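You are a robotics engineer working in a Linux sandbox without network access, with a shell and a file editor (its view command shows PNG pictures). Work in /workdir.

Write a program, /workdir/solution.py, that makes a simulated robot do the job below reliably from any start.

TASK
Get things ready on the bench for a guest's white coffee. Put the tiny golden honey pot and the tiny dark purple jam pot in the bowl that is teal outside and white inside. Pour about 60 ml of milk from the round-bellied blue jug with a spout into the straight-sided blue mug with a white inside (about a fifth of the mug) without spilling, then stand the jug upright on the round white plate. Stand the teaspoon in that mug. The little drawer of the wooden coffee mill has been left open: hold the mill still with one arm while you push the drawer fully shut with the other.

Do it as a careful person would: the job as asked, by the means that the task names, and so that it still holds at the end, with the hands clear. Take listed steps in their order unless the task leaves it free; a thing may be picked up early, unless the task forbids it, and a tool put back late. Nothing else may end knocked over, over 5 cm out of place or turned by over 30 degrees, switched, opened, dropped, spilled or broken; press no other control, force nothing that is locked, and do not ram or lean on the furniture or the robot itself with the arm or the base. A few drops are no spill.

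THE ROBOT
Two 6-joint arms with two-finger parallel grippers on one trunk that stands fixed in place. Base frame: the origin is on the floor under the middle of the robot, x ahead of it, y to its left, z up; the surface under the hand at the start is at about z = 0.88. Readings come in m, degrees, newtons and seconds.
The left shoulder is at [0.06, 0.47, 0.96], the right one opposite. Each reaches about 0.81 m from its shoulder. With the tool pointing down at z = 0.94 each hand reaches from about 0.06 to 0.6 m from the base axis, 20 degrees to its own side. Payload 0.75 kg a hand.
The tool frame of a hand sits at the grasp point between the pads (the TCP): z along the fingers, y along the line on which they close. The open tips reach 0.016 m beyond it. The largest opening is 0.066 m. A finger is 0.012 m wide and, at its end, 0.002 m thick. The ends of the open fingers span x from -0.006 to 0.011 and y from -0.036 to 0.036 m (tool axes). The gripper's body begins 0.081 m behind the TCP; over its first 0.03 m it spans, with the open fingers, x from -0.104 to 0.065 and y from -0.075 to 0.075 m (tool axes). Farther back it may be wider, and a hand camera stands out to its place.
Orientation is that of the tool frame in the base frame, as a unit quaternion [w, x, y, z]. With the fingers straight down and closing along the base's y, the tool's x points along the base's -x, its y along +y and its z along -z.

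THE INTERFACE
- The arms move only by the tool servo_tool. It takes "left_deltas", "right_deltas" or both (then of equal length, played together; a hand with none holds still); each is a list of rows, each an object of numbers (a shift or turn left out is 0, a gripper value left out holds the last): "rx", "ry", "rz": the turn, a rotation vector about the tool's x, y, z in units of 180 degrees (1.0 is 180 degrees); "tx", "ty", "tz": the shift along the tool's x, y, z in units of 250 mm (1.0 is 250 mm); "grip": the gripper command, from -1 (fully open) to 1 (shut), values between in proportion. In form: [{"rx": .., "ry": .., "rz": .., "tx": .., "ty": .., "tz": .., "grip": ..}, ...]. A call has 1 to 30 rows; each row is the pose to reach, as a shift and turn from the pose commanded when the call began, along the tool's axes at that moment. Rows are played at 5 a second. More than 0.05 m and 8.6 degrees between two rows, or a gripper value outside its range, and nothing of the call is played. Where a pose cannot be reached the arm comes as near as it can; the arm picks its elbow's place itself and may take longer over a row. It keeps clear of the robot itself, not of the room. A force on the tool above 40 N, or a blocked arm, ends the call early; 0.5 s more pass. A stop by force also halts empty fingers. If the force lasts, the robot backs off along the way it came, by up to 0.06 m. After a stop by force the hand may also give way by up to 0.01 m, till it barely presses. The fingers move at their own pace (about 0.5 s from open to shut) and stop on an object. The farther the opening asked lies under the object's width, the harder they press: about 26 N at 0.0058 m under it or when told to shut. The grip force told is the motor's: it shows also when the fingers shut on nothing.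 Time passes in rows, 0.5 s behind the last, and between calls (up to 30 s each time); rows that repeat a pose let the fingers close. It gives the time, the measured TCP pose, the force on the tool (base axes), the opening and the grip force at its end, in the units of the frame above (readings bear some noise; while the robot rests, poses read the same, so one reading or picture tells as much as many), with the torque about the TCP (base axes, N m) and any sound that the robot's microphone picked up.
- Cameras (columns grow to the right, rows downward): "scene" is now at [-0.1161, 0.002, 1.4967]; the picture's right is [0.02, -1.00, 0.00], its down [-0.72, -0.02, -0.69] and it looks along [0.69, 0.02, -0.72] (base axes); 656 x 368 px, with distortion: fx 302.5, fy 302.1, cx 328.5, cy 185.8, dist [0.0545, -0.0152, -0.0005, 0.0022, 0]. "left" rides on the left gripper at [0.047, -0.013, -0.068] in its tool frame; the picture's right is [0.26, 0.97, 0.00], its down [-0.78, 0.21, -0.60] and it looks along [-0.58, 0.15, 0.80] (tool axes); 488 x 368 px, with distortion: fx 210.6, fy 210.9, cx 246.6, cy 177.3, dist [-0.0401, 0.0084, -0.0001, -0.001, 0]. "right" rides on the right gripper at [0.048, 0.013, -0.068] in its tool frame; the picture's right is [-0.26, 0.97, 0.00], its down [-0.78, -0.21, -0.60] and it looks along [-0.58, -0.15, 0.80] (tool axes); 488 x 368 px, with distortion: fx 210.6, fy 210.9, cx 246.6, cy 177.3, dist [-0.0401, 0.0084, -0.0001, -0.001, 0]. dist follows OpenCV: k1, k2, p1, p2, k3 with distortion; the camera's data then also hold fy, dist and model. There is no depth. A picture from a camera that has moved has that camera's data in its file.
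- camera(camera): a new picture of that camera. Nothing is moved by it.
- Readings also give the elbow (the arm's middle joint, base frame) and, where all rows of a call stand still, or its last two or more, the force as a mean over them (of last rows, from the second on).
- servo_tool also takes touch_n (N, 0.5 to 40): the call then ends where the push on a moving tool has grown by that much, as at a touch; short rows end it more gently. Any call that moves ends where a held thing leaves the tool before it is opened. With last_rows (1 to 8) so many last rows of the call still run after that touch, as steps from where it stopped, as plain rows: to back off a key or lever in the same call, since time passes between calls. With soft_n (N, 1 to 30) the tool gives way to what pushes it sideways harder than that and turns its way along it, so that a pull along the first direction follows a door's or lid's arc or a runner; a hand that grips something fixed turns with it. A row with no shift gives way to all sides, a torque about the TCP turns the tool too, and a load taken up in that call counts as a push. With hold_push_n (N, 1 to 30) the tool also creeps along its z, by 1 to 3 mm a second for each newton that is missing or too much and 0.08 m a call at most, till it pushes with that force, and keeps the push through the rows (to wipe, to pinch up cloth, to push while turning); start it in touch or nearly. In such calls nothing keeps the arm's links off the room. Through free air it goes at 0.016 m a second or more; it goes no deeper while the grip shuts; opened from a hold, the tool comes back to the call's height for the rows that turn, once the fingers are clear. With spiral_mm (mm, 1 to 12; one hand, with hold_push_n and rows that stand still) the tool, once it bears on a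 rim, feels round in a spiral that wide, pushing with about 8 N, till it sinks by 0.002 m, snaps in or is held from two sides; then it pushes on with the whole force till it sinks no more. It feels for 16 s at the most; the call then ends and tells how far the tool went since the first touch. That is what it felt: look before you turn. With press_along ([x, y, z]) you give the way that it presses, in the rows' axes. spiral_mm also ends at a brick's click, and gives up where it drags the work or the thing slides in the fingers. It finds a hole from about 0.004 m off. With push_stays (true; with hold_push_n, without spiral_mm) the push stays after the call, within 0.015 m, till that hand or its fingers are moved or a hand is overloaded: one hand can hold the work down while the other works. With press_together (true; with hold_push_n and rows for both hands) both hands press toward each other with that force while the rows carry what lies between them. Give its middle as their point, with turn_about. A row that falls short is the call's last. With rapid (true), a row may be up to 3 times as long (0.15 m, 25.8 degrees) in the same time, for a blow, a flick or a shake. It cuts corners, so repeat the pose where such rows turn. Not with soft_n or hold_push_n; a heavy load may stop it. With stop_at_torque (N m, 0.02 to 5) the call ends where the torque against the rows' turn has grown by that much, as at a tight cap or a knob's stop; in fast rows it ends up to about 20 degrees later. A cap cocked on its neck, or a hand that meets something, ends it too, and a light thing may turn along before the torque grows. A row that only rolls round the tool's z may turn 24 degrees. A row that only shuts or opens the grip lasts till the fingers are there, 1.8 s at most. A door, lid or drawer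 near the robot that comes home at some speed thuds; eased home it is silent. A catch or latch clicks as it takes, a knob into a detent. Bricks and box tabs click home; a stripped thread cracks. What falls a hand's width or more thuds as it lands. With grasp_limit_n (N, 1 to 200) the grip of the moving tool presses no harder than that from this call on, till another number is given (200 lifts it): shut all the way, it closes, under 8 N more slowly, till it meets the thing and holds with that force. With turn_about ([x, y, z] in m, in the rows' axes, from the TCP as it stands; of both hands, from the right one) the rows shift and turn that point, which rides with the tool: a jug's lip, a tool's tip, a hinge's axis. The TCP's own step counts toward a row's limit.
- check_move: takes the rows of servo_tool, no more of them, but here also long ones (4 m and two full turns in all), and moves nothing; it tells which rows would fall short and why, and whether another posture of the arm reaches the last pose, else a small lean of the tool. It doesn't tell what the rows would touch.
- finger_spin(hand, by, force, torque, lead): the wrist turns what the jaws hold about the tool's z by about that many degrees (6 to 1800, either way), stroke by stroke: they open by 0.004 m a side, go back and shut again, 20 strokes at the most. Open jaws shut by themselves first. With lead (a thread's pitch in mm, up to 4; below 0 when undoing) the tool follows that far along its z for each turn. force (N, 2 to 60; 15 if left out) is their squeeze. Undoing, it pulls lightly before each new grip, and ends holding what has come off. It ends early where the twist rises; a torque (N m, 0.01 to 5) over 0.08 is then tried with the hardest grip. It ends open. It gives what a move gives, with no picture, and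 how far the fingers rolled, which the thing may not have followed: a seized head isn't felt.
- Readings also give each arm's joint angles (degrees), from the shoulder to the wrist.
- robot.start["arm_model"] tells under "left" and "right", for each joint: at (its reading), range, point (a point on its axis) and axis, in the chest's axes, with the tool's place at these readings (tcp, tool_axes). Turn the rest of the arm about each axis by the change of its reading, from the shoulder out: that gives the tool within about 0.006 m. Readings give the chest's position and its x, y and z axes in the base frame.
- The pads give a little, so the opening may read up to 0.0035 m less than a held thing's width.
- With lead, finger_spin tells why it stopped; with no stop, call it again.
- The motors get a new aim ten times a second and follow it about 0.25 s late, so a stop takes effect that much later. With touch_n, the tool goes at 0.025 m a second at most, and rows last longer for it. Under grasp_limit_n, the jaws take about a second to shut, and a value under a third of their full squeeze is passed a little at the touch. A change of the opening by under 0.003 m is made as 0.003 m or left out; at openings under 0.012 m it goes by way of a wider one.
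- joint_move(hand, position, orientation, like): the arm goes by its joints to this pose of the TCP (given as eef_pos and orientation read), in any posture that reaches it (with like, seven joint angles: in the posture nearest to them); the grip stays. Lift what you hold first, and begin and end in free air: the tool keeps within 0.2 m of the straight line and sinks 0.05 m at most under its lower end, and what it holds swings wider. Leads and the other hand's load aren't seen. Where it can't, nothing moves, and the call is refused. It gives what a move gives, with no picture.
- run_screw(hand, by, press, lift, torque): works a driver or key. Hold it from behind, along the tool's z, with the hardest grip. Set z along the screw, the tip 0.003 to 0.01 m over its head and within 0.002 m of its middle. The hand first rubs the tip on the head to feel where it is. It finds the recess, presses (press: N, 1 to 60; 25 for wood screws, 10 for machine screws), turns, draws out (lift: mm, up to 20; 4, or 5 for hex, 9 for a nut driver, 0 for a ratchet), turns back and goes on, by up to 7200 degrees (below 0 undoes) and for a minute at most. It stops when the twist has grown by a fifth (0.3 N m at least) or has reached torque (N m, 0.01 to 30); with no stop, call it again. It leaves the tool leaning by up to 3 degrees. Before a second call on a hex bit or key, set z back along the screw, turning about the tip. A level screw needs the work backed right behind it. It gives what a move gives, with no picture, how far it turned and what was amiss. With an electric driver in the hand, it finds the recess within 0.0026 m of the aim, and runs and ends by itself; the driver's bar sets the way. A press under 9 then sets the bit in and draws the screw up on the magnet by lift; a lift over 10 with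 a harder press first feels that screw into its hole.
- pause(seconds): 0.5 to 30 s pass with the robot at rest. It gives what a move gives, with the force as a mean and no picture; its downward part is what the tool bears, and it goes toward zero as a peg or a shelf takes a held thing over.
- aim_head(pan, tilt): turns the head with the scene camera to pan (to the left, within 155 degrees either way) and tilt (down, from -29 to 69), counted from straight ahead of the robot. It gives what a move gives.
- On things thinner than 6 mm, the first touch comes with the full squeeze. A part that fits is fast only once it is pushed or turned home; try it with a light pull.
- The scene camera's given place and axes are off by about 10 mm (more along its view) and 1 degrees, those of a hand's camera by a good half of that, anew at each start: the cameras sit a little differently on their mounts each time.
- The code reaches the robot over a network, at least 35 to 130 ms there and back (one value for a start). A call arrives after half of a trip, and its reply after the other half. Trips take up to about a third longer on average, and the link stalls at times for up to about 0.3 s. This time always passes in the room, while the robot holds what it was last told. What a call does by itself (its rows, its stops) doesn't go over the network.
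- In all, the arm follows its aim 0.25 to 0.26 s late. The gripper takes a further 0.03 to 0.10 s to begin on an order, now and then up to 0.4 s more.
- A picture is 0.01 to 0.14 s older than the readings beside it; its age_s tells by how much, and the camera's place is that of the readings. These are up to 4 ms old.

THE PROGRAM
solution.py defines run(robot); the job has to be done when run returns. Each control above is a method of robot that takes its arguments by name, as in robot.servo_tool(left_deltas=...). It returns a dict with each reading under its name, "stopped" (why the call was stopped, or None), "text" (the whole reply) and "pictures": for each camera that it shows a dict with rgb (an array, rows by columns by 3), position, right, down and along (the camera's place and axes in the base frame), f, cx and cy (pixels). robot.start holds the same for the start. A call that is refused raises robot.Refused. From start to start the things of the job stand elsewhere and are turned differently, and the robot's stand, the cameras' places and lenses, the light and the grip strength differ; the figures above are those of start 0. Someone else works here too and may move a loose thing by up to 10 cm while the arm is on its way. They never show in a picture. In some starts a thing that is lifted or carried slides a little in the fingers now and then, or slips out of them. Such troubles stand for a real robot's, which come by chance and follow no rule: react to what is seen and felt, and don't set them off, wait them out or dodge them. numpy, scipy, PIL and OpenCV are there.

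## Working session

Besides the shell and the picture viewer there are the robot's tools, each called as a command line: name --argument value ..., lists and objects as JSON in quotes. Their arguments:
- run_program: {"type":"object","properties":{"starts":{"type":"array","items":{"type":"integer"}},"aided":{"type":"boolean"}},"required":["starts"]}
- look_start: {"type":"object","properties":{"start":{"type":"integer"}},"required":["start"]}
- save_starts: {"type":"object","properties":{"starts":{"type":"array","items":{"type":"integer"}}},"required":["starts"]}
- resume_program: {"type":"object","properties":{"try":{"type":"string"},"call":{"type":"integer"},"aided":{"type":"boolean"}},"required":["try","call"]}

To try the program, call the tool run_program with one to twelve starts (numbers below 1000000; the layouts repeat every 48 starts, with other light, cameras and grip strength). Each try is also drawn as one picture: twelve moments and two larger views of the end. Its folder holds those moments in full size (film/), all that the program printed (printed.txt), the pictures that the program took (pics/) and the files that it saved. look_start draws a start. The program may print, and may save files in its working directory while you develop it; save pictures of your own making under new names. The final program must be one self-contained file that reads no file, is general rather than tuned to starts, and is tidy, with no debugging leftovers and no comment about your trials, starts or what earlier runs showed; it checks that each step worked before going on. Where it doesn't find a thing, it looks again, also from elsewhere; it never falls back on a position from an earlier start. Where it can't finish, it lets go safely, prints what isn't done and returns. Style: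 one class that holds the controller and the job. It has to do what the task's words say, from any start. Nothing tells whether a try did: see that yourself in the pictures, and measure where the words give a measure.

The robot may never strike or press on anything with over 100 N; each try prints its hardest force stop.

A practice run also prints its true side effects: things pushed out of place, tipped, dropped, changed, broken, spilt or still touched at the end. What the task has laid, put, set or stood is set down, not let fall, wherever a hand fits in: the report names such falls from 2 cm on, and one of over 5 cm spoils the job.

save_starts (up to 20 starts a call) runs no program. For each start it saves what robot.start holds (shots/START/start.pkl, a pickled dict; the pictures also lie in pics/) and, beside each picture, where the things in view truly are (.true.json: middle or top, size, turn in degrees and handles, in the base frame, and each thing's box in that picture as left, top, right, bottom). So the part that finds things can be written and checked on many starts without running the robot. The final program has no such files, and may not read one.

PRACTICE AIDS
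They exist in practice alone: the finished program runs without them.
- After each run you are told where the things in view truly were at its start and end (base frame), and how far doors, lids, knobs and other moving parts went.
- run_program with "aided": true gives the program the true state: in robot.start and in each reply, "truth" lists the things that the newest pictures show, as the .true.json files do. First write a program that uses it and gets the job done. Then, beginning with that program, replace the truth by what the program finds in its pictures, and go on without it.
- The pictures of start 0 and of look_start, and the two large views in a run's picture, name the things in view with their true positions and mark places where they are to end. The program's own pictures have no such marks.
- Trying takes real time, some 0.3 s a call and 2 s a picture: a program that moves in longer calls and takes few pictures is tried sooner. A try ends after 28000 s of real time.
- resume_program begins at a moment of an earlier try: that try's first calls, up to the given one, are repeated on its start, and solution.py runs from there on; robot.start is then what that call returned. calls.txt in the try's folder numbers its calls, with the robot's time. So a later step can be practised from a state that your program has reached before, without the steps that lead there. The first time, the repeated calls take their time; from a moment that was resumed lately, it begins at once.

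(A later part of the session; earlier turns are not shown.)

```bash
cd /workdir; cat dev/src/d_motion.py
```

```text
    # ------------------------------------------------------------------ clearance

    def arm_balls(self, hand, q, width):
        """Centres and radii of balls that cover an arm; the fingers' come first."""
        base = self.base(hand)
        elbow, tool = self.links(base, q + self.state[self.slot[hand + " joints"]])
        finger = FINGER_BALLS + (0, width / 2, 0, 0)
        balls = np.r_[finger, finger * (1, -1, 1, 1), HAND_BALLS]
        along = np.arange(6)[:, None] / 6
        upper = base[:3, 3] + (elbow[..., None, :3, 3] - base[:3, 3]) * along[2:]
        centres = np.concatenate([moved(tool, balls[:, :3]), moved(elbow, along * (0, 0, FOREARM)), upper], -2)
        return centres, np.r_[balls[:, 3], np.array([60, 50, 40, 32, 32, 38, 35, 35, 40, 55]) * MM]

    def distance(self, points, names, clutter=True):
        """Distance from points to the named things and to the clutter on the bench."""
        result = np.full(points.shape[:-1], 1.0, np.float32)
        points = points.astype(np.float32)
        if clutter and self.clutter is not None:
            cells = np.clip(np.int32((points[..., :2] - self.clutter.origin) / self.clutter.cell + 0.5),
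                            0, np.array(self.clutter.gap.shape) - 1)
            gap = self.clutter.gap[cells[..., 0], cells[..., 1]]
            result = np.hypot(gap, np.maximum(points[..., 2] - BENCH - self.clutter.height, 0))
        for name in names:
            pose = self.pose(name).astype(np.float32)
            local = (points - pose[:3, 3]) @ pose[:3, :3]
            close = np.abs(local).max(-1) < (0.32 if name == "mill" else 0.19)
            x, y, z = local[close].T
            for cx, cy, hx, hy, rounding, low, high, wall in self.things[name].solids.astype(np.float32):
                side = np.hypot(np.maximum(np.abs(x - cx) - hx, 0), np.maximum(np.abs(y - cy) - hy, 0)) - rounding
                side = np.maximum(side, -side - wall) if wall else side
                rise = np.maximum(low - z, z - high)
                gap = np.hypot(np.maximum(side, 0), np.maximum(rise, 0)) + np.minimum(np.maximum(side, rise), 0)
                result[close] = np.minimum(result[close], gap)
        return result

    def map_clutter(self, view):
        """Mark the parts of the bench on which something other than the things of the job lies."""
        cell, origin = 0.005, np.array([0.1, -0.8])
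        xs, ys = origin[0] + cell * np.arange(150), origin[1] + cell * np.arange(320)
        places = np.c_[grid(xs, ys).T, np.full(len(xs) * len(ys), BENCH + 0.02)]
        pixels = self.project(view, places).reshape(len(xs), len(ys), 2)
        explained = cv2.dilate(np.uint8(self.ranges(view, self.known()) < 9), np.ones((9, 9))) > 0
        odd = self.sample(np.float32((view.maps["bench"] < 0.3) & ~explained & ~self.screen(view)), pixels) > 0.5
        odd[xs < min(self.pose(name)[0, 3] for name in self.known())] = False
        odd = cv2.morphologyEx(np.uint8(odd), cv2.MORPH_OPEN, np.ones((4, 4)))
        self.clutter = Record(origin=origin, cell=cell, height=0.055,
                              gap=cv2.distanceTransform(1 - odd, cv2.DIST_L2, 5) * cell - 0.002)
        self.debug("clutter")

    def clearance(self, hand, poses, opening, load=None, near=(), later=()):
        """The smallest gap round an arm at each tool pose; a joint near its stop counts as a small gap.

        load is a held thing's name with its pose in the tool frame. The fingers and the load may
        touch what is named in near, which may include "bench". later holds tool poses that the
        other arm is going to take.
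        """
        q = self.solve(hand, poses)
        reached = ~np.isnan(q[..., 0])
        result, q = np.full(reached.shape, -1.0), q[reached]
        if not len(q):
            return result
        centres, radii = self.arm_balls(hand, q, opening)
        count = 2 * len(FINGER_BALLS)
        if load is not None:
            balls = self.things[load[0]].balls
            centres = np.concatenate([moved((poses @ load[1])[reached], balls[:, :3]), centres], -2)
            radii, count = np.r_[balls[:, 3], radii], count + len(balls)
        names = [name for name in self.known()
                 if self.things[name].holder not in HANDS and (load is None or name != load[0])]
        gaps = np.c_[self.distance(centres[:, :count], [name for name in names if name not in near]),
                     self.distance(centres[:, count:], names)]
        above = centres[..., 2] - BENCH
        above[:, :count] += "bench" in near
        gaps = np.minimum(gaps, above) - radii
        other = HANDS[hand == "left"]
        for posture in [self.joints(other)] + [self.solve(other, pose) for pose in later]:
            for centre, radius in zip(*self.arm_balls(other, posture, self.width(other))):
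                if np.linalg.norm(centres[:, -12] - centre, axis=-1).min() < 0.45:
                    gaps = np.minimum(gaps, np.linalg.norm(centres - centre, axis=-1) - radii - radius - 0.015)
        stops = np.minimum(q - JOINT_LOW, JOINT_HIGH - q) * (0.1, 0.1, 0.06, 0.1, 0.14, 0.1)
        result[reached] = np.minimum(gaps.min(-1), stops.min(-1))
        return result

    def load(self, hand):
        name = self.held(hand)
        return name and (name, self.own_pose(name))

    # ------------------------------------------------------------------ moving

    @staticmethod
    def line(start, goal, step=0.01):
        """Tool poses along the straight way, without its start."""
        length, angle = apart(start, goal)
        count = int(max(length, 0.16 * angle) / step) + 1
        shares = np.arange(1, count + 1)[:, None] / count
        poses = shift(*(start[:3, 3] + shares * (goal - start)[:3, 3]).T)
        swing = Rotation.from_matrix(goal[:3, :3] @ start[:3, :3].T).as_rotvec()
        poses[:, :3, :3] = Rotation.from_rotvec(shares * swing).as_matrix() @ start[:3, :3]
        return poses

    def route(self, hand, goal, upright=False):
        """A free way of the tool to a pose; with upright the tool turns about the vertical only."""
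        start, load = self.tool(hand), self.load(hand)
        opening = max(self.width(hand), self.opening[hand])
        ends = np.array([start, goal])
        end_gaps = self.clearance(hand, ends, opening, load)

        def passable(poses, margin):
            away = np.linalg.norm(poses[:, None, :3, 3] - ends[:, :3, 3], axis=-1)
            needed = np.minimum((end_gaps - 0.003 + 0.2 * away).min(1), margin)
            return self.clearance(hand, poses, opening, load) > np.maximum(needed, -0.03)

        def smooth(poses):
            return np.abs(np.diff(self.solve(hand, poses), axis=0)).max() < 25 * DEG

        nodes = np.array([start, goal, shift(z=0.06) @ start, shift(z=0.06) @ goal])
        for margin, count, scatter in ((0.025, 60, 1.0), (0.018, 160, 1.6), (0.008, 300, 2.5)):
            straight = self.line(start, goal, 0.003)
            extra = straight[self.random.integers(len(straight), size=count)]
            swings = self.random.normal(size=(count, 3)) * scatter * ((0, 0, 0.5) if upright else (0.25, 0.25, 0.5))
            extra[:, :3, :3] = Rotation.from_rotvec(swings).as_matrix() @ extra[:, :3, :3]
            extra[:, :3, 3] += self.random.normal(size=(count, 3)) * scatter * 0.05 + (0, 0, 0.04 * scatter)
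            nodes = np.concatenate([nodes, extra[passable(extra, margin) & (extra[:, 0, 3] > 0.16)]])
            lengths, angles = apart(nodes[:, None], nodes[None])
            q = self.solve(hand, nodes)
            strokes = np.nan_to_num(np.abs(q[:, None] - q).max(-1), nan=9.0)
            costs = np.maximum(lengths, 0.3 * angles) + 0.05 * strokes + 0.02
            costs[(strokes > 150 * DEG) | (angles > 170 * DEG)] = np.inf
            cleared = {}
            for _ in range(120):
                totals, before = dijkstra(costs, indices=1, return_predecessors=True)
                if np.isinf(totals[0]):
                    break
                path, node = [], 0
                while node != 1:
                    edge = (node, before[node])
                    if edge not in cleared:
                        poses = self.line(*nodes[list(edge)])
                        if not (smooth(np.r_[nodes[node][None], poses]) and passable(poses, margin).all()):
                            costs[edge] = costs[edge[::-1]] = np.inf
                            break
                        cleared[edge] = poses
                    path.append(cleared[edge])
                    node = edge[1]
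                else:
                    return np.concatenate(path)
        raise Trouble(f"the {hand} arm has no free way")

    def lag(self, hand, q, rising):
        """How far from their command friction and weight leave the joints, by the way they last turned."""
        elbow, tool = self.links(np.eye(4), q)
        lever = np.hypot(*(tool @ shift(z=-0.12))[:2, 3]) + 0.6 * np.hypot(*elbow[:2, 3])
        usual = np.where(rising, (-0.22, 0.15, 0, -0.22, -0.22, -0.22), (0.22, 0.5 + 3.5 * lever, 0.8, 0.22, 0.22, 0.22))
        return usual * DEG + np.where(rising, *self.trim[hand])

    def place_joints(self, hand, q):
        """Go to joint angles by the robot's own joint move, which also sets the command anew."""
        pose = self.read_tool(hand, q)
        self.now = self.robot.joint_move(
            hand=hand, position=pose[:3, 3].tolist(),
            orientation=np.roll(Rotation.from_matrix(pose[:3, :3]).as_quat(), 1).tolist(),
            like=np.insert(q * SENSE[hand] / DEG, 2, 0).tolist())
        self.command[hand] = q

    def play(self, hand, commands, **options):
        """Send joint commands as rows of tool poses."""
        for part in np.array_split(commands, (len(commands) + 29) // 30):
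            steps = np.linalg.inv(self.read_tool(hand, self.command[hand])) @ self.read_tool(hand, part)
            values = np.c_[steps[:, :3, 3] / 0.25, Rotation.from_matrix(steps[:, :3, :3]).as_rotvec() / np.pi,
                           np.full(len(part), 1 - 2 * self.opening[hand] / OPEN)]
            rows = [dict(zip(("tx", "ty", "tz", "rx", "ry", "rz", "grip"), row)) for row in values.tolist()]
            self.now = self.robot.servo_tool(**{hand + "_deltas": rows}, **options)
            self.command[hand], stopped = part[-1], self.now["stopped"]
            if stopped:
                q = self.joints(hand)
                self.command[hand] = q - self.lag(hand, q, self.rising[hand])
                self.place_joints(hand, self.command[hand])
                raise Trouble(f"the {hand} arm was stopped: {stopped}")

    def follow(self, hand, path, pace=1.0, free=True):
        """Move along true tool poses, leading each joint by its lag; in free air the lag is learned."""
        wanted = self.solve(hand, path)
        if np.isnan(wanted).any():
            raise Trouble(f"the {hand} arm does not reach")
        commands, rising, anchor = [self.command[hand]], self.rising[hand], self.joints(hand)
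        for q in wanted:
            moving = np.abs(q - anchor) > 0.1 * DEG
            rising, anchor = np.where(moving, q > anchor, rising), np.where(moving, q, anchor)
            commands.append(q - self.lag(hand, q, rising))
        commands = np.array(commands)
        given, true = self.read_tool(hand, commands), np.r_[self.tool(hand)[None], path]
        efforts = [np.abs(np.diff(commands, axis=0)).max(1) / (13 * DEG)]
        for poses, share in ((given, 1.0), (true, pace)):
            lengths, angles = apart(poses[1:], poses[:-1])
            efforts += [lengths / (0.045 * share), angles / (7.8 * DEG * share)]
        efforts = np.r_[0, np.cumsum(np.max(efforts, 0) + 1e-6)]
        marks = np.linspace(0, efforts[-1], int(efforts[-1]) + 2)[1:]
        if len(marks) > 3:
            marks = np.r_[0.4 * marks[0], marks[:-1], 0.3 * marks[-2] + 0.7 * marks[-1], marks[-1]]
        self.rising[hand] = rising
        self.play(hand, np.array([np.interp(marks, efforts, joint) for joint in commands.T]).T)
        if free:
            misses = np.clip(self.joints(hand) - wanted[-1], -1.5 * DEG, 1.5 * DEG)
            self.trim[hand] = np.clip(self.trim[hand] + [misses * rising, misses * ~rising], -3.5 * DEG, 3.5 * DEG)

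    def settle(self, hand, goal, tolerance):
        """Take out what is left between the tool and its goal."""
        for _ in range(3):
            length, angle = apart(self.tool(hand), goal)
            if max(length, 0.08 * angle) < tolerance:
                break
            self.follow(hand, goal[None])
        self.debug("settle", hand, ((self.tool(hand) - goal)[:3, 3] / MM).round(1), (self.trim[hand] / DEG).round(1).tolist())

    def reach(self, hand, goal, pace=0.4, tolerance=0.0015):
        """Move straight to a tool pose."""
        self.follow(hand, self.line(self.tool(hand), goal, 0.004), pace)
        self.settle(hand, goal, tolerance)

    def travel(self, hand, goal, tolerance=0.008):
        """Move to a tool pose by a free way; the jug stays upright and goes gently."""
        load = self.held(hand)
        self.follow(hand, self.route(hand, goal, upright=load == "jug"), {None: 1.0, "jug": 0.5}.get(load, 0.75))
        self.settle(hand, goal, tolerance)

    def grip(self, hand, opening):
        self.opening[hand] = opening
        self.play(hand, self.command[hand][None])

    @staticmethod
    def lookout(hand, closer=0.0):
        """Where a hand waits: out of the head's sight, with its camera on the middle of the bench."""
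        side = 1 if hand == "left" else -1
        return shift(0.27, (0.36 - closer) * side, BENCH + 0.29) @ pointing((150 * closer - 62) * DEG * side, 18 * DEG)

    def park(self, hand, closer=0.0):
        self.opening[hand] = OPEN
        if apart(self.tool(hand), self.lookout(hand, closer))[0] > 0.05:
            self.travel(hand, self.lookout(hand, closer), 0.05)
```

```bash
cd /workdir; cat dev/src/e_handling.py dev/src/f_job.py; cat dev/build.py
```

```text
    # ------------------------------------------------------------------ finding, picking and placing

    def survey(self, *needed):
        """Bring the things' places up to date; look again, from elsewhere, for needed ones that are missing."""
        if set(needed) <= set(self.known()) and not self.doubted and not self.register(self.view("scene")).gone:
            return
        free = [hand for hand in HANDS if self.held(hand) is None]
        for pan, tilt, closer in ((0, 46, 0.0), (20, 50, 0.12), (-20, 50, 0.2)):
            for hand in free:
                self.park(hand, closer)
            if np.abs(np.subtract(self.now["head pan, tilt"], (pan, tilt))).max() > 1:
                self.now = self.robot.aim_head(pan=pan, tilt=tilt)
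            for name in self.doubted:
                self.things[name].pose = None
            self.doubted.clear()
            views = [self.view(camera) for camera in ["scene"] + free]
            self.locate(views)
            if self.known():
                self.map_clutter(views[0])
            self.debug("places")
            missing = [name for name in needed if name not in self.known()]
            if not missing:
                return
        raise Trouble("cannot find the " + " and the ".join(missing))

    def look(self, hand, name, doubt_mm=2.0):
        """Fit a hand's near view to the thing that it goes for, and to its load."""
        self.loosen(name, (doubt_mm, doubt_mm, 0), (0, 0, doubt_mm / 3 * (self.things[name].turns > 1)))
        if self.held(hand):
            self.loosen(self.held(hand), 1.5, 1.5)
        view = self.register(self.view(hand))
        if name in view.gone or view.seen.get(name, 1) < 0.4:
            self.doubted.add(name)
            raise Trouble(f"the {name} is not where it was")
        return view

    def grasp_gaps(self, hand, name, grasps, opening, back=0.07):
        """The clearance of grasps, given in a thing's frame, on the way in."""
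        poses = self.pose(name) @ grasps
        gaps = self.clearance(hand, poses, opening, near=(name, "bench"))
        for offset in (shift(z=-back / 2), shift(z=-back)):
            good = gaps > 0
            gaps[good] = np.minimum(gaps[good], self.clearance(hand, poses[good] @ offset, opening, near=(name, "bench")))
        return gaps

    def load_gaps(self, hand, name, grasps, stations, opening, near):
        """The least clearance of each grasp (first axis) over stations (last axis) of the thing that it holds."""
        grasps = grasps.reshape((len(grasps),) + (1,) * (stations.ndim - 3) + (4, 4))
        gaps = np.ones(np.broadcast_shapes(grasps.shape[:-2], stations.shape[:-3]))
        owns = np.broadcast_to(np.linalg.inv(grasps), gaps.shape + (4, 4))
        for station in np.moveaxis(stations, -3, 0):
            good = gaps > 0
            gaps[good] = np.minimum(gaps[good], self.clearance(hand, (station @ grasps)[good], opening, (name, owns[good]), near))
        return gaps

    def effort(self, hand, poses):
        """A small cost, in metres of clearance, for the way to tool poses."""
        strokes = np.abs(self.solve(hand, poses) - self.joints(hand))
        return 0.002 * np.nan_to_num(strokes.max(-1), nan=9.0)

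    def pick(self, hand, name, grasp, opening, backs, widths):
        """Go in to a grasp by sight, from these stand-offs, and close; the grip must end within the widths."""
        self.opening[hand] = opening
        self.travel(hand, self.pose(name) @ grasp @ shift(z=-backs[0]))
        doubt = 8.0
        for back in backs[1:]:
            self.look(hand, name, doubt)
            goal = self.pose(name) @ grasp @ shift(z=-back)
            aside = np.linalg.inv(self.tool(hand)) @ goal
            if np.hypot(*aside[:2, 3]) > 0.004:
                self.reach(hand, goal @ shift(z=-aside[2, 3]), tolerance=0.002)
            self.reach(hand, goal)
            doubt = 1.5
        self.look(hand, name, doubt)
        self.settle(hand, self.pose(name) @ grasp, 0.002)
        self.grip(hand, 0.0)
        self.debug("note", "gripped", name, self.width(hand), self.now[hand + "_gripper_force"])
        if not widths[0] < self.width(hand) < widths[1]:
            self.grip(hand, opening)
            self.doubted.add(name)
            raise Trouble(f"the {name} is not between the fingers")
        self.assume(name, np.linalg.inv(self.tool(hand)) @ self.pose(name), (1, 2, 1), 1.5, holder=hand)

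    def lift(self, hand, height):
        self.follow(hand, self.line(self.tool(hand), shift(z=height) @ self.tool(hand), 0.004), 0.3)

    def tool_for(self, name, pose):
        """The tool pose that puts a held thing at a pose."""
        return pose @ np.linalg.inv(self.own_pose(name))

    def let_go(self, hand, opening, holder=None, back=0.07):
        """Open the fingers round a thing that stands, and draw them back."""
        name = self.held(hand)
        pose = self.pose(name)
        self.grip(hand, opening)
        self.assume(name, pose if holder is None else np.linalg.inv(self.pose(holder)) @ pose, (3, 3, 1), (1, 1, 3), holder)
        self.follow(hand, self.line(self.tool(hand), self.tool(hand) @ shift(z=-back), 0.004), 0.4)

    # ------------------------------------------------------------------ the job

    def jug_grasps(self):
        """Grasps round the jug's neck that keep the fingers off its spout and handle."""
        heading, lean, roll = grid(np.r_[-45:46:15, 135:226:15] * DEG, np.r_[0:61:15] * DEG, (0, np.pi))
        grasps = shift(z=0.084) @ pointing(heading, lean, roll) @ shift(*-PAD)
        return grasps, 0.004 * np.abs(np.sin(heading)) + 0.003 * lean

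    def pouring(self, azimuth, tilt):
        """The jug's pose at a tilt, with its handle toward an azimuth and its lip over the mug."""
        tilts = np.array([0, 28, 42, 50, 60, 80]) * DEG
        back, above = (np.interp(tilt, tilts, row) * MM for row in ((62, 30, 9, 6, 5, 5), (55, 52, 48, 39, 29, 23)))
        return (shift(*self.pose("mug")[:3, 3]) @ turn("z", azimuth) @ shift(back, 0, MUG_RIM + above)
                @ turn("y", -np.asarray(tilt)) @ shift(*-JUG_LIP))

    def pour_gaps(self, grasps):
        azimuths = np.arange(36) * 10 * DEG
        stations = self.pouring(azimuths[:, None], np.array([72, 0, 25, 50]) * DEG)
        return azimuths, self.load_gaps("right", "jug", grasps, stations, 0.013, ())

    def sighting(self, hand, point, distance, steepest, away, later=()):
        """A pose from which a hand's camera looks down on a point."""
        heading, lean, roll = grid(np.arange(24) * 15 * DEG, np.r_[0:61:10] * DEG, np.arange(8) * 45 * DEG)
        ray = np.array([-0.35, 0, 0.937])
        poses = shift(*point) @ pointing(heading, lean, roll) @ shift(*-(CAMERA_MOUNT[hand] + distance * ray))
        sight = poses[:, :3, :3] @ ray
        steepness = np.arccos(np.clip(-sight[:, 2], -1, 1))
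        merits = (5 * np.minimum(self.clearance(hand, poses, OPEN, later=later), 0.03) - 0.2 * np.abs(steepness - steepest)
                  - self.effort(hand, poses) + 0.02 * sight[:, :2] @ away)
        return poses[merits.argmax()]


    def milk_in_mug(self, view):
        """Millilitres in the mug, by the line that the milk draws on its far wall; None without a line."""
        mug = self.pose("mug")
        eye = moved(np.linalg.inv(mug), view.pose[None, :3, 3])[0]
        around = np.arctan2(-eye[1], -eye[0]) + np.linspace(-60, 60, 49) * DEG
        heights = np.arange(5, 45, 0.5) * MM
        wall = np.stack(np.broadcast_arrays(MUG_RADIUS * np.cos(around), MUG_RADIUS * np.sin(around), heights[:, None]), -1)
        mouth = wall + (eye - wall) * (MUG_RIM - wall[..., 2:]) / (eye[2] - wall[..., 2:])
        pixels = self.project(view, moved(mug, wall.reshape(-1, 3))).reshape(wall.shape[:2] + (2,))
        clear = np.hypot(mouth[..., 0], mouth[..., 1]) < MUG_RADIUS - 0.001
        clear &= self.sample(np.float32(self.misleading(view, "mug")), pixels) < 0.1
        light = 2 * np.log(self.sample(view.shade, pixels).mean(-1))
        clear = clear[:-4] & clear[4:]
        steps = np.abs(cv2.blur((light[:-4] - light[4:]) * clear, (7, 1)))
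        strength = (np.minimum(steps, 0.2) * clear).sum(1) / (clear.sum(1) + 8)
        level = heights[strength.argmax() + 2]
        self.debug("note", "milk line", round(level / MM, 1), strength.max().round(3), "lowest", heights[clear.any(1).argmax()])
        return (level - MUG_FLOOR) * np.pi * MUG_RADIUS ** 2 * 1e6 if strength.max() > 0.05 else None
import sys,glob,re
# build.py [experiment.py|final] -> solution.py ; always writes dev/sol.py (importable, with debug)
src=''.join(open(f).read() for f in sorted(glob.glob('/workdir/dev/src/*.py')))
dbg=open('/workdir/dev/dbg.py').read()
open('/workdir/dev/sol.py','w').write(src+dbg)
if len(sys.argv)>1:
    if sys.argv[1]=='final': out=''.join(l for l in src.splitlines(True) if not l.strip().startswith('self.debug('))
    else: out=src+dbg+(open(sys.argv[1]).read() if sys.argv[1]!='debug' else '')
    open('/workdir/solution.py','w').write(out); compile(out,'solution.py','exec')
```

```bash
cd /workdir; cat dev/src/c_vision.py
```

```text
    # ------------------------------------------------------------------ pictures

    def colour_maps(self, camera, rgb):
        """How much each pixel is of each colour, judged against the colour of the bench."""
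        logs = np.log(cv2.GaussianBlur(rgb.astype(np.float32), (0, 0), 0.7) + 4)
        tone = np.dstack([logs[..., 0] - logs[..., 1], logs[..., 2] - logs[..., 1], logs[..., 1]])
        bench = self.bench_colour.get(camera, np.array([0.33, -0.54, 4.7]))
        some = tone[::4, ::4].reshape(-1, 3)
        for window in (1,) if camera in self.bench_colour else (2, 1.5, 1):
            alike = (np.abs(some - bench) < (0.07 * window, 0.13 * window, 0.7)).all(1)
            if alike.mean() > 0.05:
                bench = np.median(some[alike], 0)
        self.bench_colour.setdefault(camera, bench)
        red, blue, light = cv2.split(tone - bench.astype(np.float32))
        maps = {"blue": ramp(blue - np.clip(-1.6 * red, 0, 0.55), 0.08, 0.22) * ramp(red, 0.2, 0.08),
                "teal": ramp(red, -0.33, -0.45) * ramp(blue, 0.75, 0.6) * ramp(blue, 0, 0.15),
                "gold": ramp(blue + 0.7 * np.maximum(red, 0), -0.12, -0.32) * ramp(red, -0.3, -0.15)}
        maps["white"] = (ramp(blue, 0.16, 0.3) * ramp(red, -0.05, -0.15) * ramp(light, -1.0, -0.6)
                         * (1 - maps["blue"]) * (1 - maps["teal"]))
        maps["wood"] = ramp(red, 0.1, 0.2) * (1 - maps["gold"])
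        maps["purple"] = maps["wood"] * ramp(blue, -0.25, 0) * ramp(light, -0.6, -0.9)
        maps["dark"] = ramp(light, -0.6, -1.1) * ramp(red, 0.3, 0.15) * ramp(blue, 0.85, 0.7)
        maps["bench"] = ramp(np.abs(red + 0.5 * blue), 0.14, 0.07) * ramp(np.abs(blue - 0.05), 0.33, 0.2)
        small = cv2.medianBlur(np.ascontiguousarray(rgb[::2, ::2]), 11 if camera == "scene" else 41)
        odd = logs - np.log(cv2.resize(small, rgb.shape[1::-1]).astype(np.float32) + 4)
        odd = np.hypot(2.5 * np.maximum(odd[..., 2] - odd[..., 0], 0), np.maximum(np.abs(odd[..., 1]) - 0.2, 0))
        maps["steel"] = np.maximum(ramp(odd, 0.2, 0.55), 1 - maps["bench"])
        return maps

    def view(self, camera, picture=None):
        """Take a picture and prepare it for fitting."""
        if picture is None:
            picture = self.robot.camera(camera=camera)["pictures"][camera]
        given = np.eye(4)
        given[:3] = np.array([picture[key] for key in ("right", "down", "along", "position")]).T
        given[:3, :3] = Rotation.from_matrix(given[:3, :3]).as_matrix()
        if camera in HANDS:
            q = self.joints(camera)
            given = np.linalg.inv(self.read_tool(camera, q)) @ given
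            travel = min(1.0, np.abs(q - self.last_view.get(camera, q)).max() / (20 * DEG) + 0.2)
            self.loosen(camera + " base", 0.7 * travel, 0.1 * travel)
            self.last_view[camera] = q
        rgb = picture["rgb"]
        view = Record(camera=camera, given=given, lens=picture, size=rgb.shape[:2],
                      maps=self.colour_maps(camera, rgb),
                      shade=np.sqrt(cv2.GaussianBlur(rgb.astype(np.float32), (0, 0), 0.6) + 2) / 4)
        self.aim(view)
        self.calibrate(view)
        return view

    def camera_pose(self, view):
        pose = view.given @ nudge(self.state[self.slot[view.camera]])
        return self.tool(view.camera) @ pose if view.camera in HANDS else pose

    def aim(self, view):
        """Bring a view's camera pose up to date with the calibration."""
        view.pose = self.camera_pose(view)
        view.back = np.linalg.inv(view.pose)

    @staticmethod
    def project(view, points):
        x, y, z = moved(view.back, points).T
        x, y = x / np.maximum(z, 0.01), y / np.maximum(z, 0.01)
        lens = view.lens
        k1, k2, p1, p2 = lens.get("dist", np.zeros(4))[:4]
        square = np.minimum(x * x + y * y, 3)
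        gain = 1 + k1 * square + k2 * square ** 2 + 2 * (p1 * y + p2 * x)
        return np.c_[lens["cx"] + lens["f"] * (x * gain + p2 * square),
                     lens["cy"] + lens.get("fy", lens["f"]) * (y * gain + p1 * square)]

    @staticmethod
    def sample(image, pixels):
        pixels = pixels.astype(np.float32)
        return cv2.remap(image, pixels[..., 0], pixels[..., 1], cv2.INTER_LINEAR)

    def hulls(self, view, name, pose, pieces=None):
        """The picture outlines of a thing's convex pieces."""
        result = []
        for colour, points in self.things[name].pieces if pieces is None else pieces:
            points = moved(pose, points)
            if colour != "any" and moved(view.back, points)[:, 2].min() < 0.012:
                colour = "any"
            pixels = self.project(view, points)
            corners = cv2.convexHull(pixels.astype(np.float32), returnPoints=False)[:, 0]
            pixels = pixels[corners]
            if (pixels.max(0) > 0).all() and (pixels.min(0) < view.size[::-1]).all():
                if moved(view.back, points)[:, 2].max() > 0.02:
                    result.append(Record(name=name, colour=colour, points=points[corners], pixels=pixels))
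        return result

    def finger_hulls(self, view, side):
        """The outlines of a finger in its own hand's camera: the tip, and the rest as a screen."""
        tip = [[-2.3, 0, 16], [7.5, 0, 16], [7.5, 1, 16], [-2.3, 1, 16]]
        middle = [[-8.3, 0, -15], [10, 0, -15], [14.4, 12.7, -15], [-8, 12.7, -15]]
        root = [[-18, -1, -55], [16, -1, -55], [27, 32, -55], [-18, 32, -55]]
        pieces = [(colour, (np.array(points) * MM + (0, self.width(view.camera) / 2, 0)) * (1, side, 1))
                  for colour, points in (("dark", tip + middle), ("any", middle + root))]
        return self.hulls(view, "fingers", self.tool(view.camera), pieces)

    @staticmethod
    def paint(hulls, size, origin=0.0, scale=1.0):
        labels = np.full(size, -1, np.int16)
        for i, hull in enumerate(hulls):
            cv2.fillConvexPoly(labels, np.int32((hull.pixels - origin) * scale * 8), i, shift=3)
        return labels

    def screen(self, view, fingers=True):
        """The pixels that the robot's own parts may hide."""
        hidden = np.zeros(view.size, np.uint8)
        for hand in HANDS:
            if hand != view.camera:
                centres, radii = self.arm_balls(hand, self.joints(hand), self.width(hand))
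                depths = moved(view.back, centres)[:, 2]
                for pixel, depth, radius in zip(self.project(view, centres), depths, radii):
                    if depth > 0.04:
                        cv2.circle(hidden, tuple(map(int, pixel)), int(view.lens["f"] * (1.15 * radius + 0.003) / depth), 1, -1)
            elif fingers:
                own = self.paint(self.finger_hulls(view, 1) + self.finger_hulls(view, -1), view.size)
                hidden |= cv2.dilate(np.uint8(own >= 0), np.ones((9, 9)))
        return hidden > 0

    def range_to(self, view, name, pose):
        """A thing's distance from the camera, for the order of drawing; flat things go first."""
        if name == "drawer":
            pose = pose @ shift(y=-0.05)
        far = np.linalg.norm(pose[:2, 3] - view.pose[:2, 3])
        under = {"plate": 1.0, "bowl": 0.06, "spoon": 0.05}.get(name, 0.0)
        return -1.0 if self.things[name].holder in HANDS else far + under

    def scenery(self, view, names):
        """The outlines of these things from far to near, each with its range."""
        hulls = []
        for name in names:
            pose = self.pose(name)
            for hull in self.hulls(view, name, pose):
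                hull.range = self.range_to(view, name, pose)
                hulls.append(hull)
        return sorted(hulls, key=lambda hull: -hull.range)

    def ranges(self, view, names):
        """For each pixel, the range of the nearest of these things."""
        hulls = self.scenery(view, names)
        return np.array([hull.range for hull in hulls] + [9.0], np.float32)[self.paint(hulls, view.size)]

    def match(self, view, hulls, reach, hidden):
        """Slide outlines over the picture to where they fit best.

        Gives the step in pixels, a score up to 1, the share in sight and the pixels explained.
        """
        coloured = [hull for hull in hulls if hull.colour != "any"]
        nothing = Record(step=np.zeros(2), score=0.0, share=0.0, explained=0.0)
        if not coloured:
            return nothing
        pixels = np.concatenate([hull.pixels for hull in coloured])
        low, high = np.maximum(pixels.min(0), -150), np.minimum(pixels.max(0), np.add(view.size[::-1], 150))
        area = min(np.prod(high - low), 2 * sum(cv2.contourArea(np.float32(hull.pixels)) for hull in coloured))
        scale = min(1.0, 36 / np.sqrt(area + 1))
        origin, size, pad = low - 5 / scale, np.int32((high - low) * scale + 11), int(np.ceil(reach * scale))
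        colours = np.array([hull.colour for hull in hulls] + ["none"])[self.paint(hulls, size[::-1], origin, scale)]
        body = (colours != "none") & (colours != "any")
        if not body.any():
            return nothing
        window = np.c_[np.eye(2) * scale, pad - origin * scale]

        def cut(image):
            return cv2.warpAffine(image, window, tuple(size + 2 * pad))

        def total(image, mask):
            return cv2.matchTemplate(image, np.float32(mask), cv2.TM_CCORR)

        clear = cut(np.uint8(~hidden)).astype(np.float32)
        score, weights, explained = 0.0, 0.0, 0.0
        for colour in np.unique(colours[body]):
            inside = colours == colour
            around = (cv2.dilate(np.uint8(inside), np.ones((7, 7))) > 0) & ~inside & (colours != "any")
            amount = cut(view.maps[colour]) * clear
            found, visible = total(amount, inside), total(clear, inside)
            stray = (total(amount, around) + 0.03 * around.sum()) / (total(clear, around) + 0.06 * around.sum() + 1e-3)
            weight = inside.sum() ** 0.25
            score += weight * (found / (visible + 0.05 * inside.sum()) - stray)
            weights += weight
            explained += 2.5 * found - visible
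        best = np.unravel_index(np.argmax(score), score.shape)
        return Record(step=(np.array(best[::-1]) - pad) / scale, score=1.1 * score[best] / weights,
                      share=total(clear, body)[best] / body.sum(), explained=explained[best] / scale ** 2)

    def outline(self, view, hulls, hidden):
        """Points along the visible colour borders: hull, place in the room, pixel and normal."""
        labels = self.paint(hulls, view.size)
        colours = np.unique([hull.colour for hull in hulls] + ["none"], return_inverse=True)[1]
        rows = [np.zeros((0, 8))]
        for i, hull in enumerate(hulls):
            if hull.colour == "any":
                continue
            sides = np.roll(hull.pixels, -1, 0) - hull.pixels
            lengths = np.hypot(*sides.T) + 1e-9
            marks = np.r_[0, np.cumsum(lengths)]
            along = np.arange(1.5, marks[-1], 3.0)
            side = np.searchsorted(marks, along) - 1
            share = ((along - marks[side]) / lengths[side])[:, None]
            pixels = hull.pixels[side] + sides[side] * share
            normals = sides[side][:, ::-1] * (1, -1) / lengths[side, None]
            points = hull.points[side] * (1 - share) + np.roll(hull.points, -1, 0)[side] * share
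            found = np.c_[np.full(len(side), i), points, pixels, normals]
            found = found[((pixels > 4) & (pixels < np.add(view.size[::-1], -5))).all(1)]
            inner, outer = (tuple(np.int32(found[:, 4:6] + found[:, 6:] * step + 0.5).T[::-1]) for step in (-1, 1.6))
            rows.append(found[(colours[labels[inner]] == colours[i]) & (colours[labels[outer]] != colours[i])
                              & (labels[outer] < i) & ~hidden[outer]])
        rows = np.concatenate(rows)
        return rows[:, 0].astype(int), rows[:, 1:4], rows[:, 4:6], rows[:, 6:]

    def edges(self, view, colours, pixels, normals, reach):
        """Along each normal, the nearby edge where the colour ends, and the trust in it."""
        steps = np.arange(-reach - 3, reach + 3.1, 0.5)
        lines = pixels[:, None] + normals[:, None] * steps[:, None]
        shade = sum(self.sample(view.shade, lines + side * normals[:, None, ::-1] * (1, -1)) for side in (-1, 0, 1)) / 3
        slope = np.linalg.norm(shade[:, 8:-4] - shade[:, 4:-8], axis=2)
        amount = np.zeros(lines.shape[:2])
        for colour in np.unique(colours):
            amount[colours == colour] = self.sample(view.maps[colour], lines[colours == colour])
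        sums = np.cumsum(amount, 1)
        drop = (sums[:, 5:-7] - sums[:, :-12] - sums[:, 12:] + sums[:, 7:-5]) / 5
        steps, rows = steps[6:-6], np.arange(len(pixels))
        merit = np.minimum(slope, 1.5) * np.clip(drop + 0.15, 0, 0.7) * np.exp(-0.8 * (steps / reach) ** 2)
        best = np.clip(merit.argmax(1), 1, len(steps) - 2)
        for _ in range(2):
            best = np.clip(best + np.argmax([slope[rows, best + k] for k in (-1, 0, 1)], 0) - 1, 1, len(steps) - 2)
        before, peak, after = (slope[rows, best + k] for k in (-1, 0, 1))
        offset = steps[best] + 0.25 * np.clip((before - after) / np.minimum(before - 2 * peak + after, -1e-6), -1, 1)
        return pixels + normals * offset[:, None], ramp(peak, 0.15, 0.5) * ramp(drop[rows, best], 0.02, 0.35)

    def slopes(self, view, names, points, normals):
        """How far points of things move along their picture normals with each entry of the state."""
        here = self.project(view, points)
        push = np.stack([((self.project(view, points + step * 1e-5) - here) * normals).sum(1) for step in np.eye(3)], 1) / 1e-5
        push = np.c_[push, np.cross(points, push)]
        result = -push @ self.sensitivity(lambda: self.camera_pose(view), self.blocks_of(view.camera))
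        for name in np.unique(names):
            if name == "fingers":
                own = self.sensitivity(lambda: self.tool(view.camera), self.blocks_of(view.camera))
            else:
                own = self.sensitivity(lambda: self.pose(name), self.blocks_of(name))
            result[names == name] += push[names == name] @ own
        return result

    def correct(self, view, prior, slopes, misses, weights, tolerance):
        """Robust Kalman step from the prior state; gives the new covariance and what is still missed."""
        misses = misses + slopes @ (self.state - prior)
        step = self.state - prior
        for width in (4, 2, 1.3, 1, 1):
            trust = weights / (1 + ((misses - slopes @ step) / (tolerance * width)) ** 2)
            gain = np.eye(len(prior)) + self.covariance @ (slopes.T @ (slopes * trust[:, None]))
            step = np.linalg.solve(gain, self.covariance @ (slopes.T @ (trust * misses)))
        self.state = prior + step
        self.aim(view)
        return np.linalg.solve(gain, self.covariance), misses - slopes @ step

    def spot(self, view, names):
        """Match things near where they are expected: their marks in the picture, and those that are gone."""
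        hidden = self.screen(view, fingers="fingers" not in names)
        ranges = self.ranges(view, self.known())
        marks, gone = [], []
        for name in names:
            if name == "fingers":
                groups = [(self.finger_hulls(view, side), hidden) for side in (1, -1)]
            else:
                hulls = self.scenery(view, ["mill", "drawer"] if name == "mill" else [name])
                groups = [(hulls, hidden | (ranges < min(hull.range for hull in hulls) - 1e-4))] if hulls else []
            for hulls, covered in groups:
                if not hulls:
                    continue
                point = np.mean([hull.points.mean(0) for hull in hulls[:1 if name == "fingers" else None]], 0)
                slopes = self.slopes(view, np.array([name] * 2), np.array([point] * 2), np.eye(2))
                reach = np.clip(3 * np.sqrt(np.diag(slopes @ self.covariance @ slopes.T).max()) + 3, 5, 50)
                fit = self.match(view, hulls, reach, covered)
                if fit.share > 0.3 and fit.score > 0.38:
                    size = np.ptp(np.concatenate([hull.pixels for hull in hulls]), axis=0).min()
                    marks.append(Record(name=name, slopes=slopes, step=fit.step,
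                                        spread=(1.5 + 0.03 * min(size, 150)) / fit.share))
                elif fit.share > 0.6 and fit.score < 0.25:
                    gone.append(name)
                self.debug("spot", view, name, fit.step.round(), round(fit.score, 2), round(fit.share, 2), round(reach))
        return marks, gone

    def register(self, view, names=None):
        """Fit the expected things to a view and update the state; notes which were seen or are gone."""
        if names is None:
            names = [name for name in self.known() if self.things[name].holder in (None,) + HANDS]
        prior = self.state.copy()
        self.aim(view)
        marks, view.gone = self.spot(view, names)
        view.seen = {}
        if not marks:
            return view
        spread = np.repeat([mark.spread for mark in marks], 2)
        self.correct(view, prior, np.concatenate([mark.slopes for mark in marks]),
                     np.concatenate([mark.step for mark in marks]), spread ** -2, 2 * spread)
        spotted = [mark.name for mark in marks]
        spotted += ["drawer"] * ("mill" in spotted)
        hidden = self.screen(view, fingers="fingers" not in names)
        covariance = None
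        for reach in (8, 4, 3):
            if "fingers" in names:
                hulls = self.finger_hulls(view, 1) + self.finger_hulls(view, -1)
            else:
                hulls = self.scenery(view, [name for name in self.known() if name not in view.gone])
            for hull in hulls:
                hull.colour = hull.colour if hull.name in spotted else "any"
            index, points, pixels, normals = self.outline(view, hulls, hidden)
            if len(index) < 8:
                break
            owners, colours = (np.array([getattr(hull, key) for hull in hulls])[index] for key in ("name", "colour"))
            found, trust = self.edges(view, colours, pixels, normals, reach)
            noise = np.hypot(0.4, 0.4 * MM * view.lens["f"] / moved(view.back, points)[:, 2])
            _, group, counts = np.unique(owners, return_inverse=True, return_counts=True)
            weights = trust * np.minimum(0.5, 14 / counts[group]) / noise ** 2
            covariance, left = self.correct(view, prior, self.slopes(view, owners, points, normals),
                                            ((found - self.project(view, points)) * normals).sum(1),
                                            weights, noise * (0.5 + reach / 4))
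            fits = (trust > 0.2) & (np.abs(left) < 2 * noise + 0.5)
            view.seen = {str(name): fits[owners == name].mean() for name in np.unique(owners)
                         if fits[owners == name].sum() >= 6}
        if covariance is None:
            self.state = prior
        else:
            self.covariance = (covariance + covariance.T) / 2
        self.debug("register", view)
        return view

    def calibrate(self, view):
        """Find where a hand's camera sits from its open fingers, unless that is known or they fit badly."""
        if view.camera in self.uncalibrated and self.width(view.camera) > 0.9 * OPEN:
            state, covariance = self.state.copy(), self.covariance.copy()
            if self.register(view, ["fingers"]).seen.get("fingers", 0) > 0.75:
                self.uncalibrated.remove(view.camera)
            else:
                self.state, self.covariance = state, covariance
                self.aim(view)

    def others(self, name):
        return [other for other in self.known() if name not in (other, self.things[other].holder)]

    def misleading(self, view, name):
        """The pixels that tell nothing about a thing: the robot's, and those of things that look alike."""
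        self.aim(view)
        alike = [other for other in self.others(name) if name == "spoon" or {name, other} == {"jug", "mug"}]
        return self.screen(view) | (cv2.dilate(np.uint8(self.ranges(view, alike) < 9), np.ones((5, 5))) > 0)

    def trial(self, views, name):
        """A function that matches a standing thing to the views at a place and heading, and tells how it fits."""
        thing = self.things[name]
        pieces = [piece for piece in thing.pieces if piece[0] != "any" or name != "mill"]
        if name == "mill":
            drawer = self.own_pose("drawer") if "drawer" in self.known() else shift(y=-0.06)
            pieces = [("wood", moved(drawer, self.things["drawer"].pieces[0][1]))] + pieces
        covers = [(self.misleading(view, name), self.ranges(view, self.others(name))) for view in views]

        def attempt(place, angle, reach):
            pose = shift(place[0], place[1], BENCH) @ turn("z", angle)
            corners = moved(shift(place[0], place[1], BENCH + thing.blob[1] * MM), np.eye(3) * (MM, MM, 0))
            sums = np.array([0, 0, 0, 0, 1e-6])
            for view, (hidden, ranges) in zip(views, covers):
                here = self.project(view, corners)
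                per_metre = (here[:2] - here[2]).T / MM
                size = np.linalg.norm(per_metre) / 1.4 + 1
                fit = self.match(view, self.hulls(view, name, pose, pieces), min(reach * size, 60),
                                 hidden | (ranges < self.range_to(view, name, pose)))
                step = np.clip(np.linalg.lstsq(per_metre, fit.step, rcond=None)[0], -2 * reach, 2 * reach)
                weight = fit.share ** 2 * min(size / 400, 1.5)
                sums += weight * np.r_[step, fit.score, 0, 1]
                sums[3] += fit.explained / (size * thing.blob[2] * MM) ** 2
            score = sums[2] / (sums[4] + 0.15)
            return Record(place=place[:2] + sums[:2] / sums[4], angle=angle, score=score, explained=sums[3],
                          merit=sums[2] if name == "spoon" else score + 0.3 * sums[3])

        return attempt

    def stand(self, name, place, angle, doubt_mm=20):
        """Take a thing to be standing on the bench about there."""
        drawer = self.own_pose("drawer") if "drawer" in self.known() else shift(y=-0.06)
        self.assume(name, shift(place[0], place[1], BENCH) @ turn("z", angle), (doubt_mm, doubt_mm, 0.2),
                    (0.05, 0.05, 12 if self.things[name].turns > 1 else 0))
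        if name == "mill":
            self.assume("drawer", drawer, (0, 8, 0), 0, holder="mill")

    def blobs(self, views, name):
        """The likeliest places on the bench for a thing, by patches of its colour in the views."""
        colour, height, radius = self.things[name].blob
        xs, ys = np.arange(0.14, 0.72, 0.005), np.arange(-0.6, 0.62, 0.005)
        places = np.c_[grid(xs, ys).T, np.full(len(xs) * len(ys), BENCH + height * MM)]
        strength, weights = 0.0, 0.3
        for view in views:
            clear = np.float32(~self.misleading(view, name))
            pixels = self.project(view, places).reshape(len(xs), len(ys), 2)
            amount, bench = (self.sample(view.maps[key] * clear, pixels) for key in (colour, "bench"))
            patch = cv2.GaussianBlur(amount, (0, 0), radius / 9) - cv2.GaussianBlur(amount, (0, 0), radius / 4)
            strength += patch * (cv2.GaussianBlur(bench, (0, 0), 7) ** 2 if radius < 30 else 1)
            weights += cv2.GaussianBlur(self.sample(clear, pixels), (0, 0), 2)
        strength /= weights
        peaks = ((strength >= cv2.dilate(strength, np.ones((7, 7)))) & (strength > 0.003)).ravel()
        places = places[peaks][np.argsort(-strength.ravel()[peaks])]
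        return places[self.distance(places * (1, 1, 0) + (0, 0, BENCH + 0.012), self.others(name), clutter=False) > 0.008]

    def search(self, views, name):
        """Look for a thing standing anywhere on the bench; tells whether it was found."""
        thing, attempt, fits = self.things[name], self.trial(views, name), []
        for place in self.blobs(views, name)[:12 if thing.turns == 1 else 5]:
            angles = np.arange(0, thing.turns, 2) * 2 * np.pi / thing.turns
            fit = max((attempt(place, angle, 0.008 + 0.4 * thing.blob[2] * MM) for angle in angles), key=lambda f: f.merit)
            angles = fit.angle + np.arange(-3, 4) * np.pi / thing.turns if thing.turns > 1 else angles
            fits.append(max((attempt(fit.place, angle, 0.006) for angle in angles), key=lambda f: f.merit))
            self.debug("candidate", name, round(fits[-1].score, 2), round(fits[-1].merit, 2), fits[-1].place.round(3), round(fits[-1].angle / DEG))
        best = max(fits, key=lambda f: f.score, default=None)
        if best is None or best.score < thing.sure:
            return False
        self.stand(name, best.place, best.angle)
        return True

    def orient(self, views, name):
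        """Try all headings of a fitted thing on the views, and fit it anew if another is better."""
        pose, attempt = self.pose(name), self.trial(views, name)
        angles = heading_of(pose) + np.arange(36) * 10 * DEG
        merits = np.array([attempt(pose[:2, 3], angle, 0).explained for angle in angles])
        self.debug("orient", name, round(angles[0] / DEG), (merits - merits[0]).round(2))
        if merits.max() > merits[0] + 0.05:
            self.stand(name, pose[:2, 3], angles[merits.argmax()], 6)
            for view in views:
                self.register(view, [name])

    def locate(self, views):
        """Find whatever is unknown or has moved, in a view of the head and views of the hands."""
        for name in self.register(views[0]).gone:
            self.things[name].pose = None
        lost = [name for name, thing in self.things.items() if thing.pose is None and thing.blob]
        large = [name for name in lost if self.things[name].blob[2] > 30]
        found = [name for name in large if self.search(views[:1], name) or self.search(views, name)]
        self.register(views[0], found)
        for view in views[1:]:
            self.register(view)
        for name in found:
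            if self.things[name].turns > 1:
                self.orient(views, name)
        found = [name for name in lost if name not in large and self.search(views, name)]
        for view in views:
            self.register(view, found)
```

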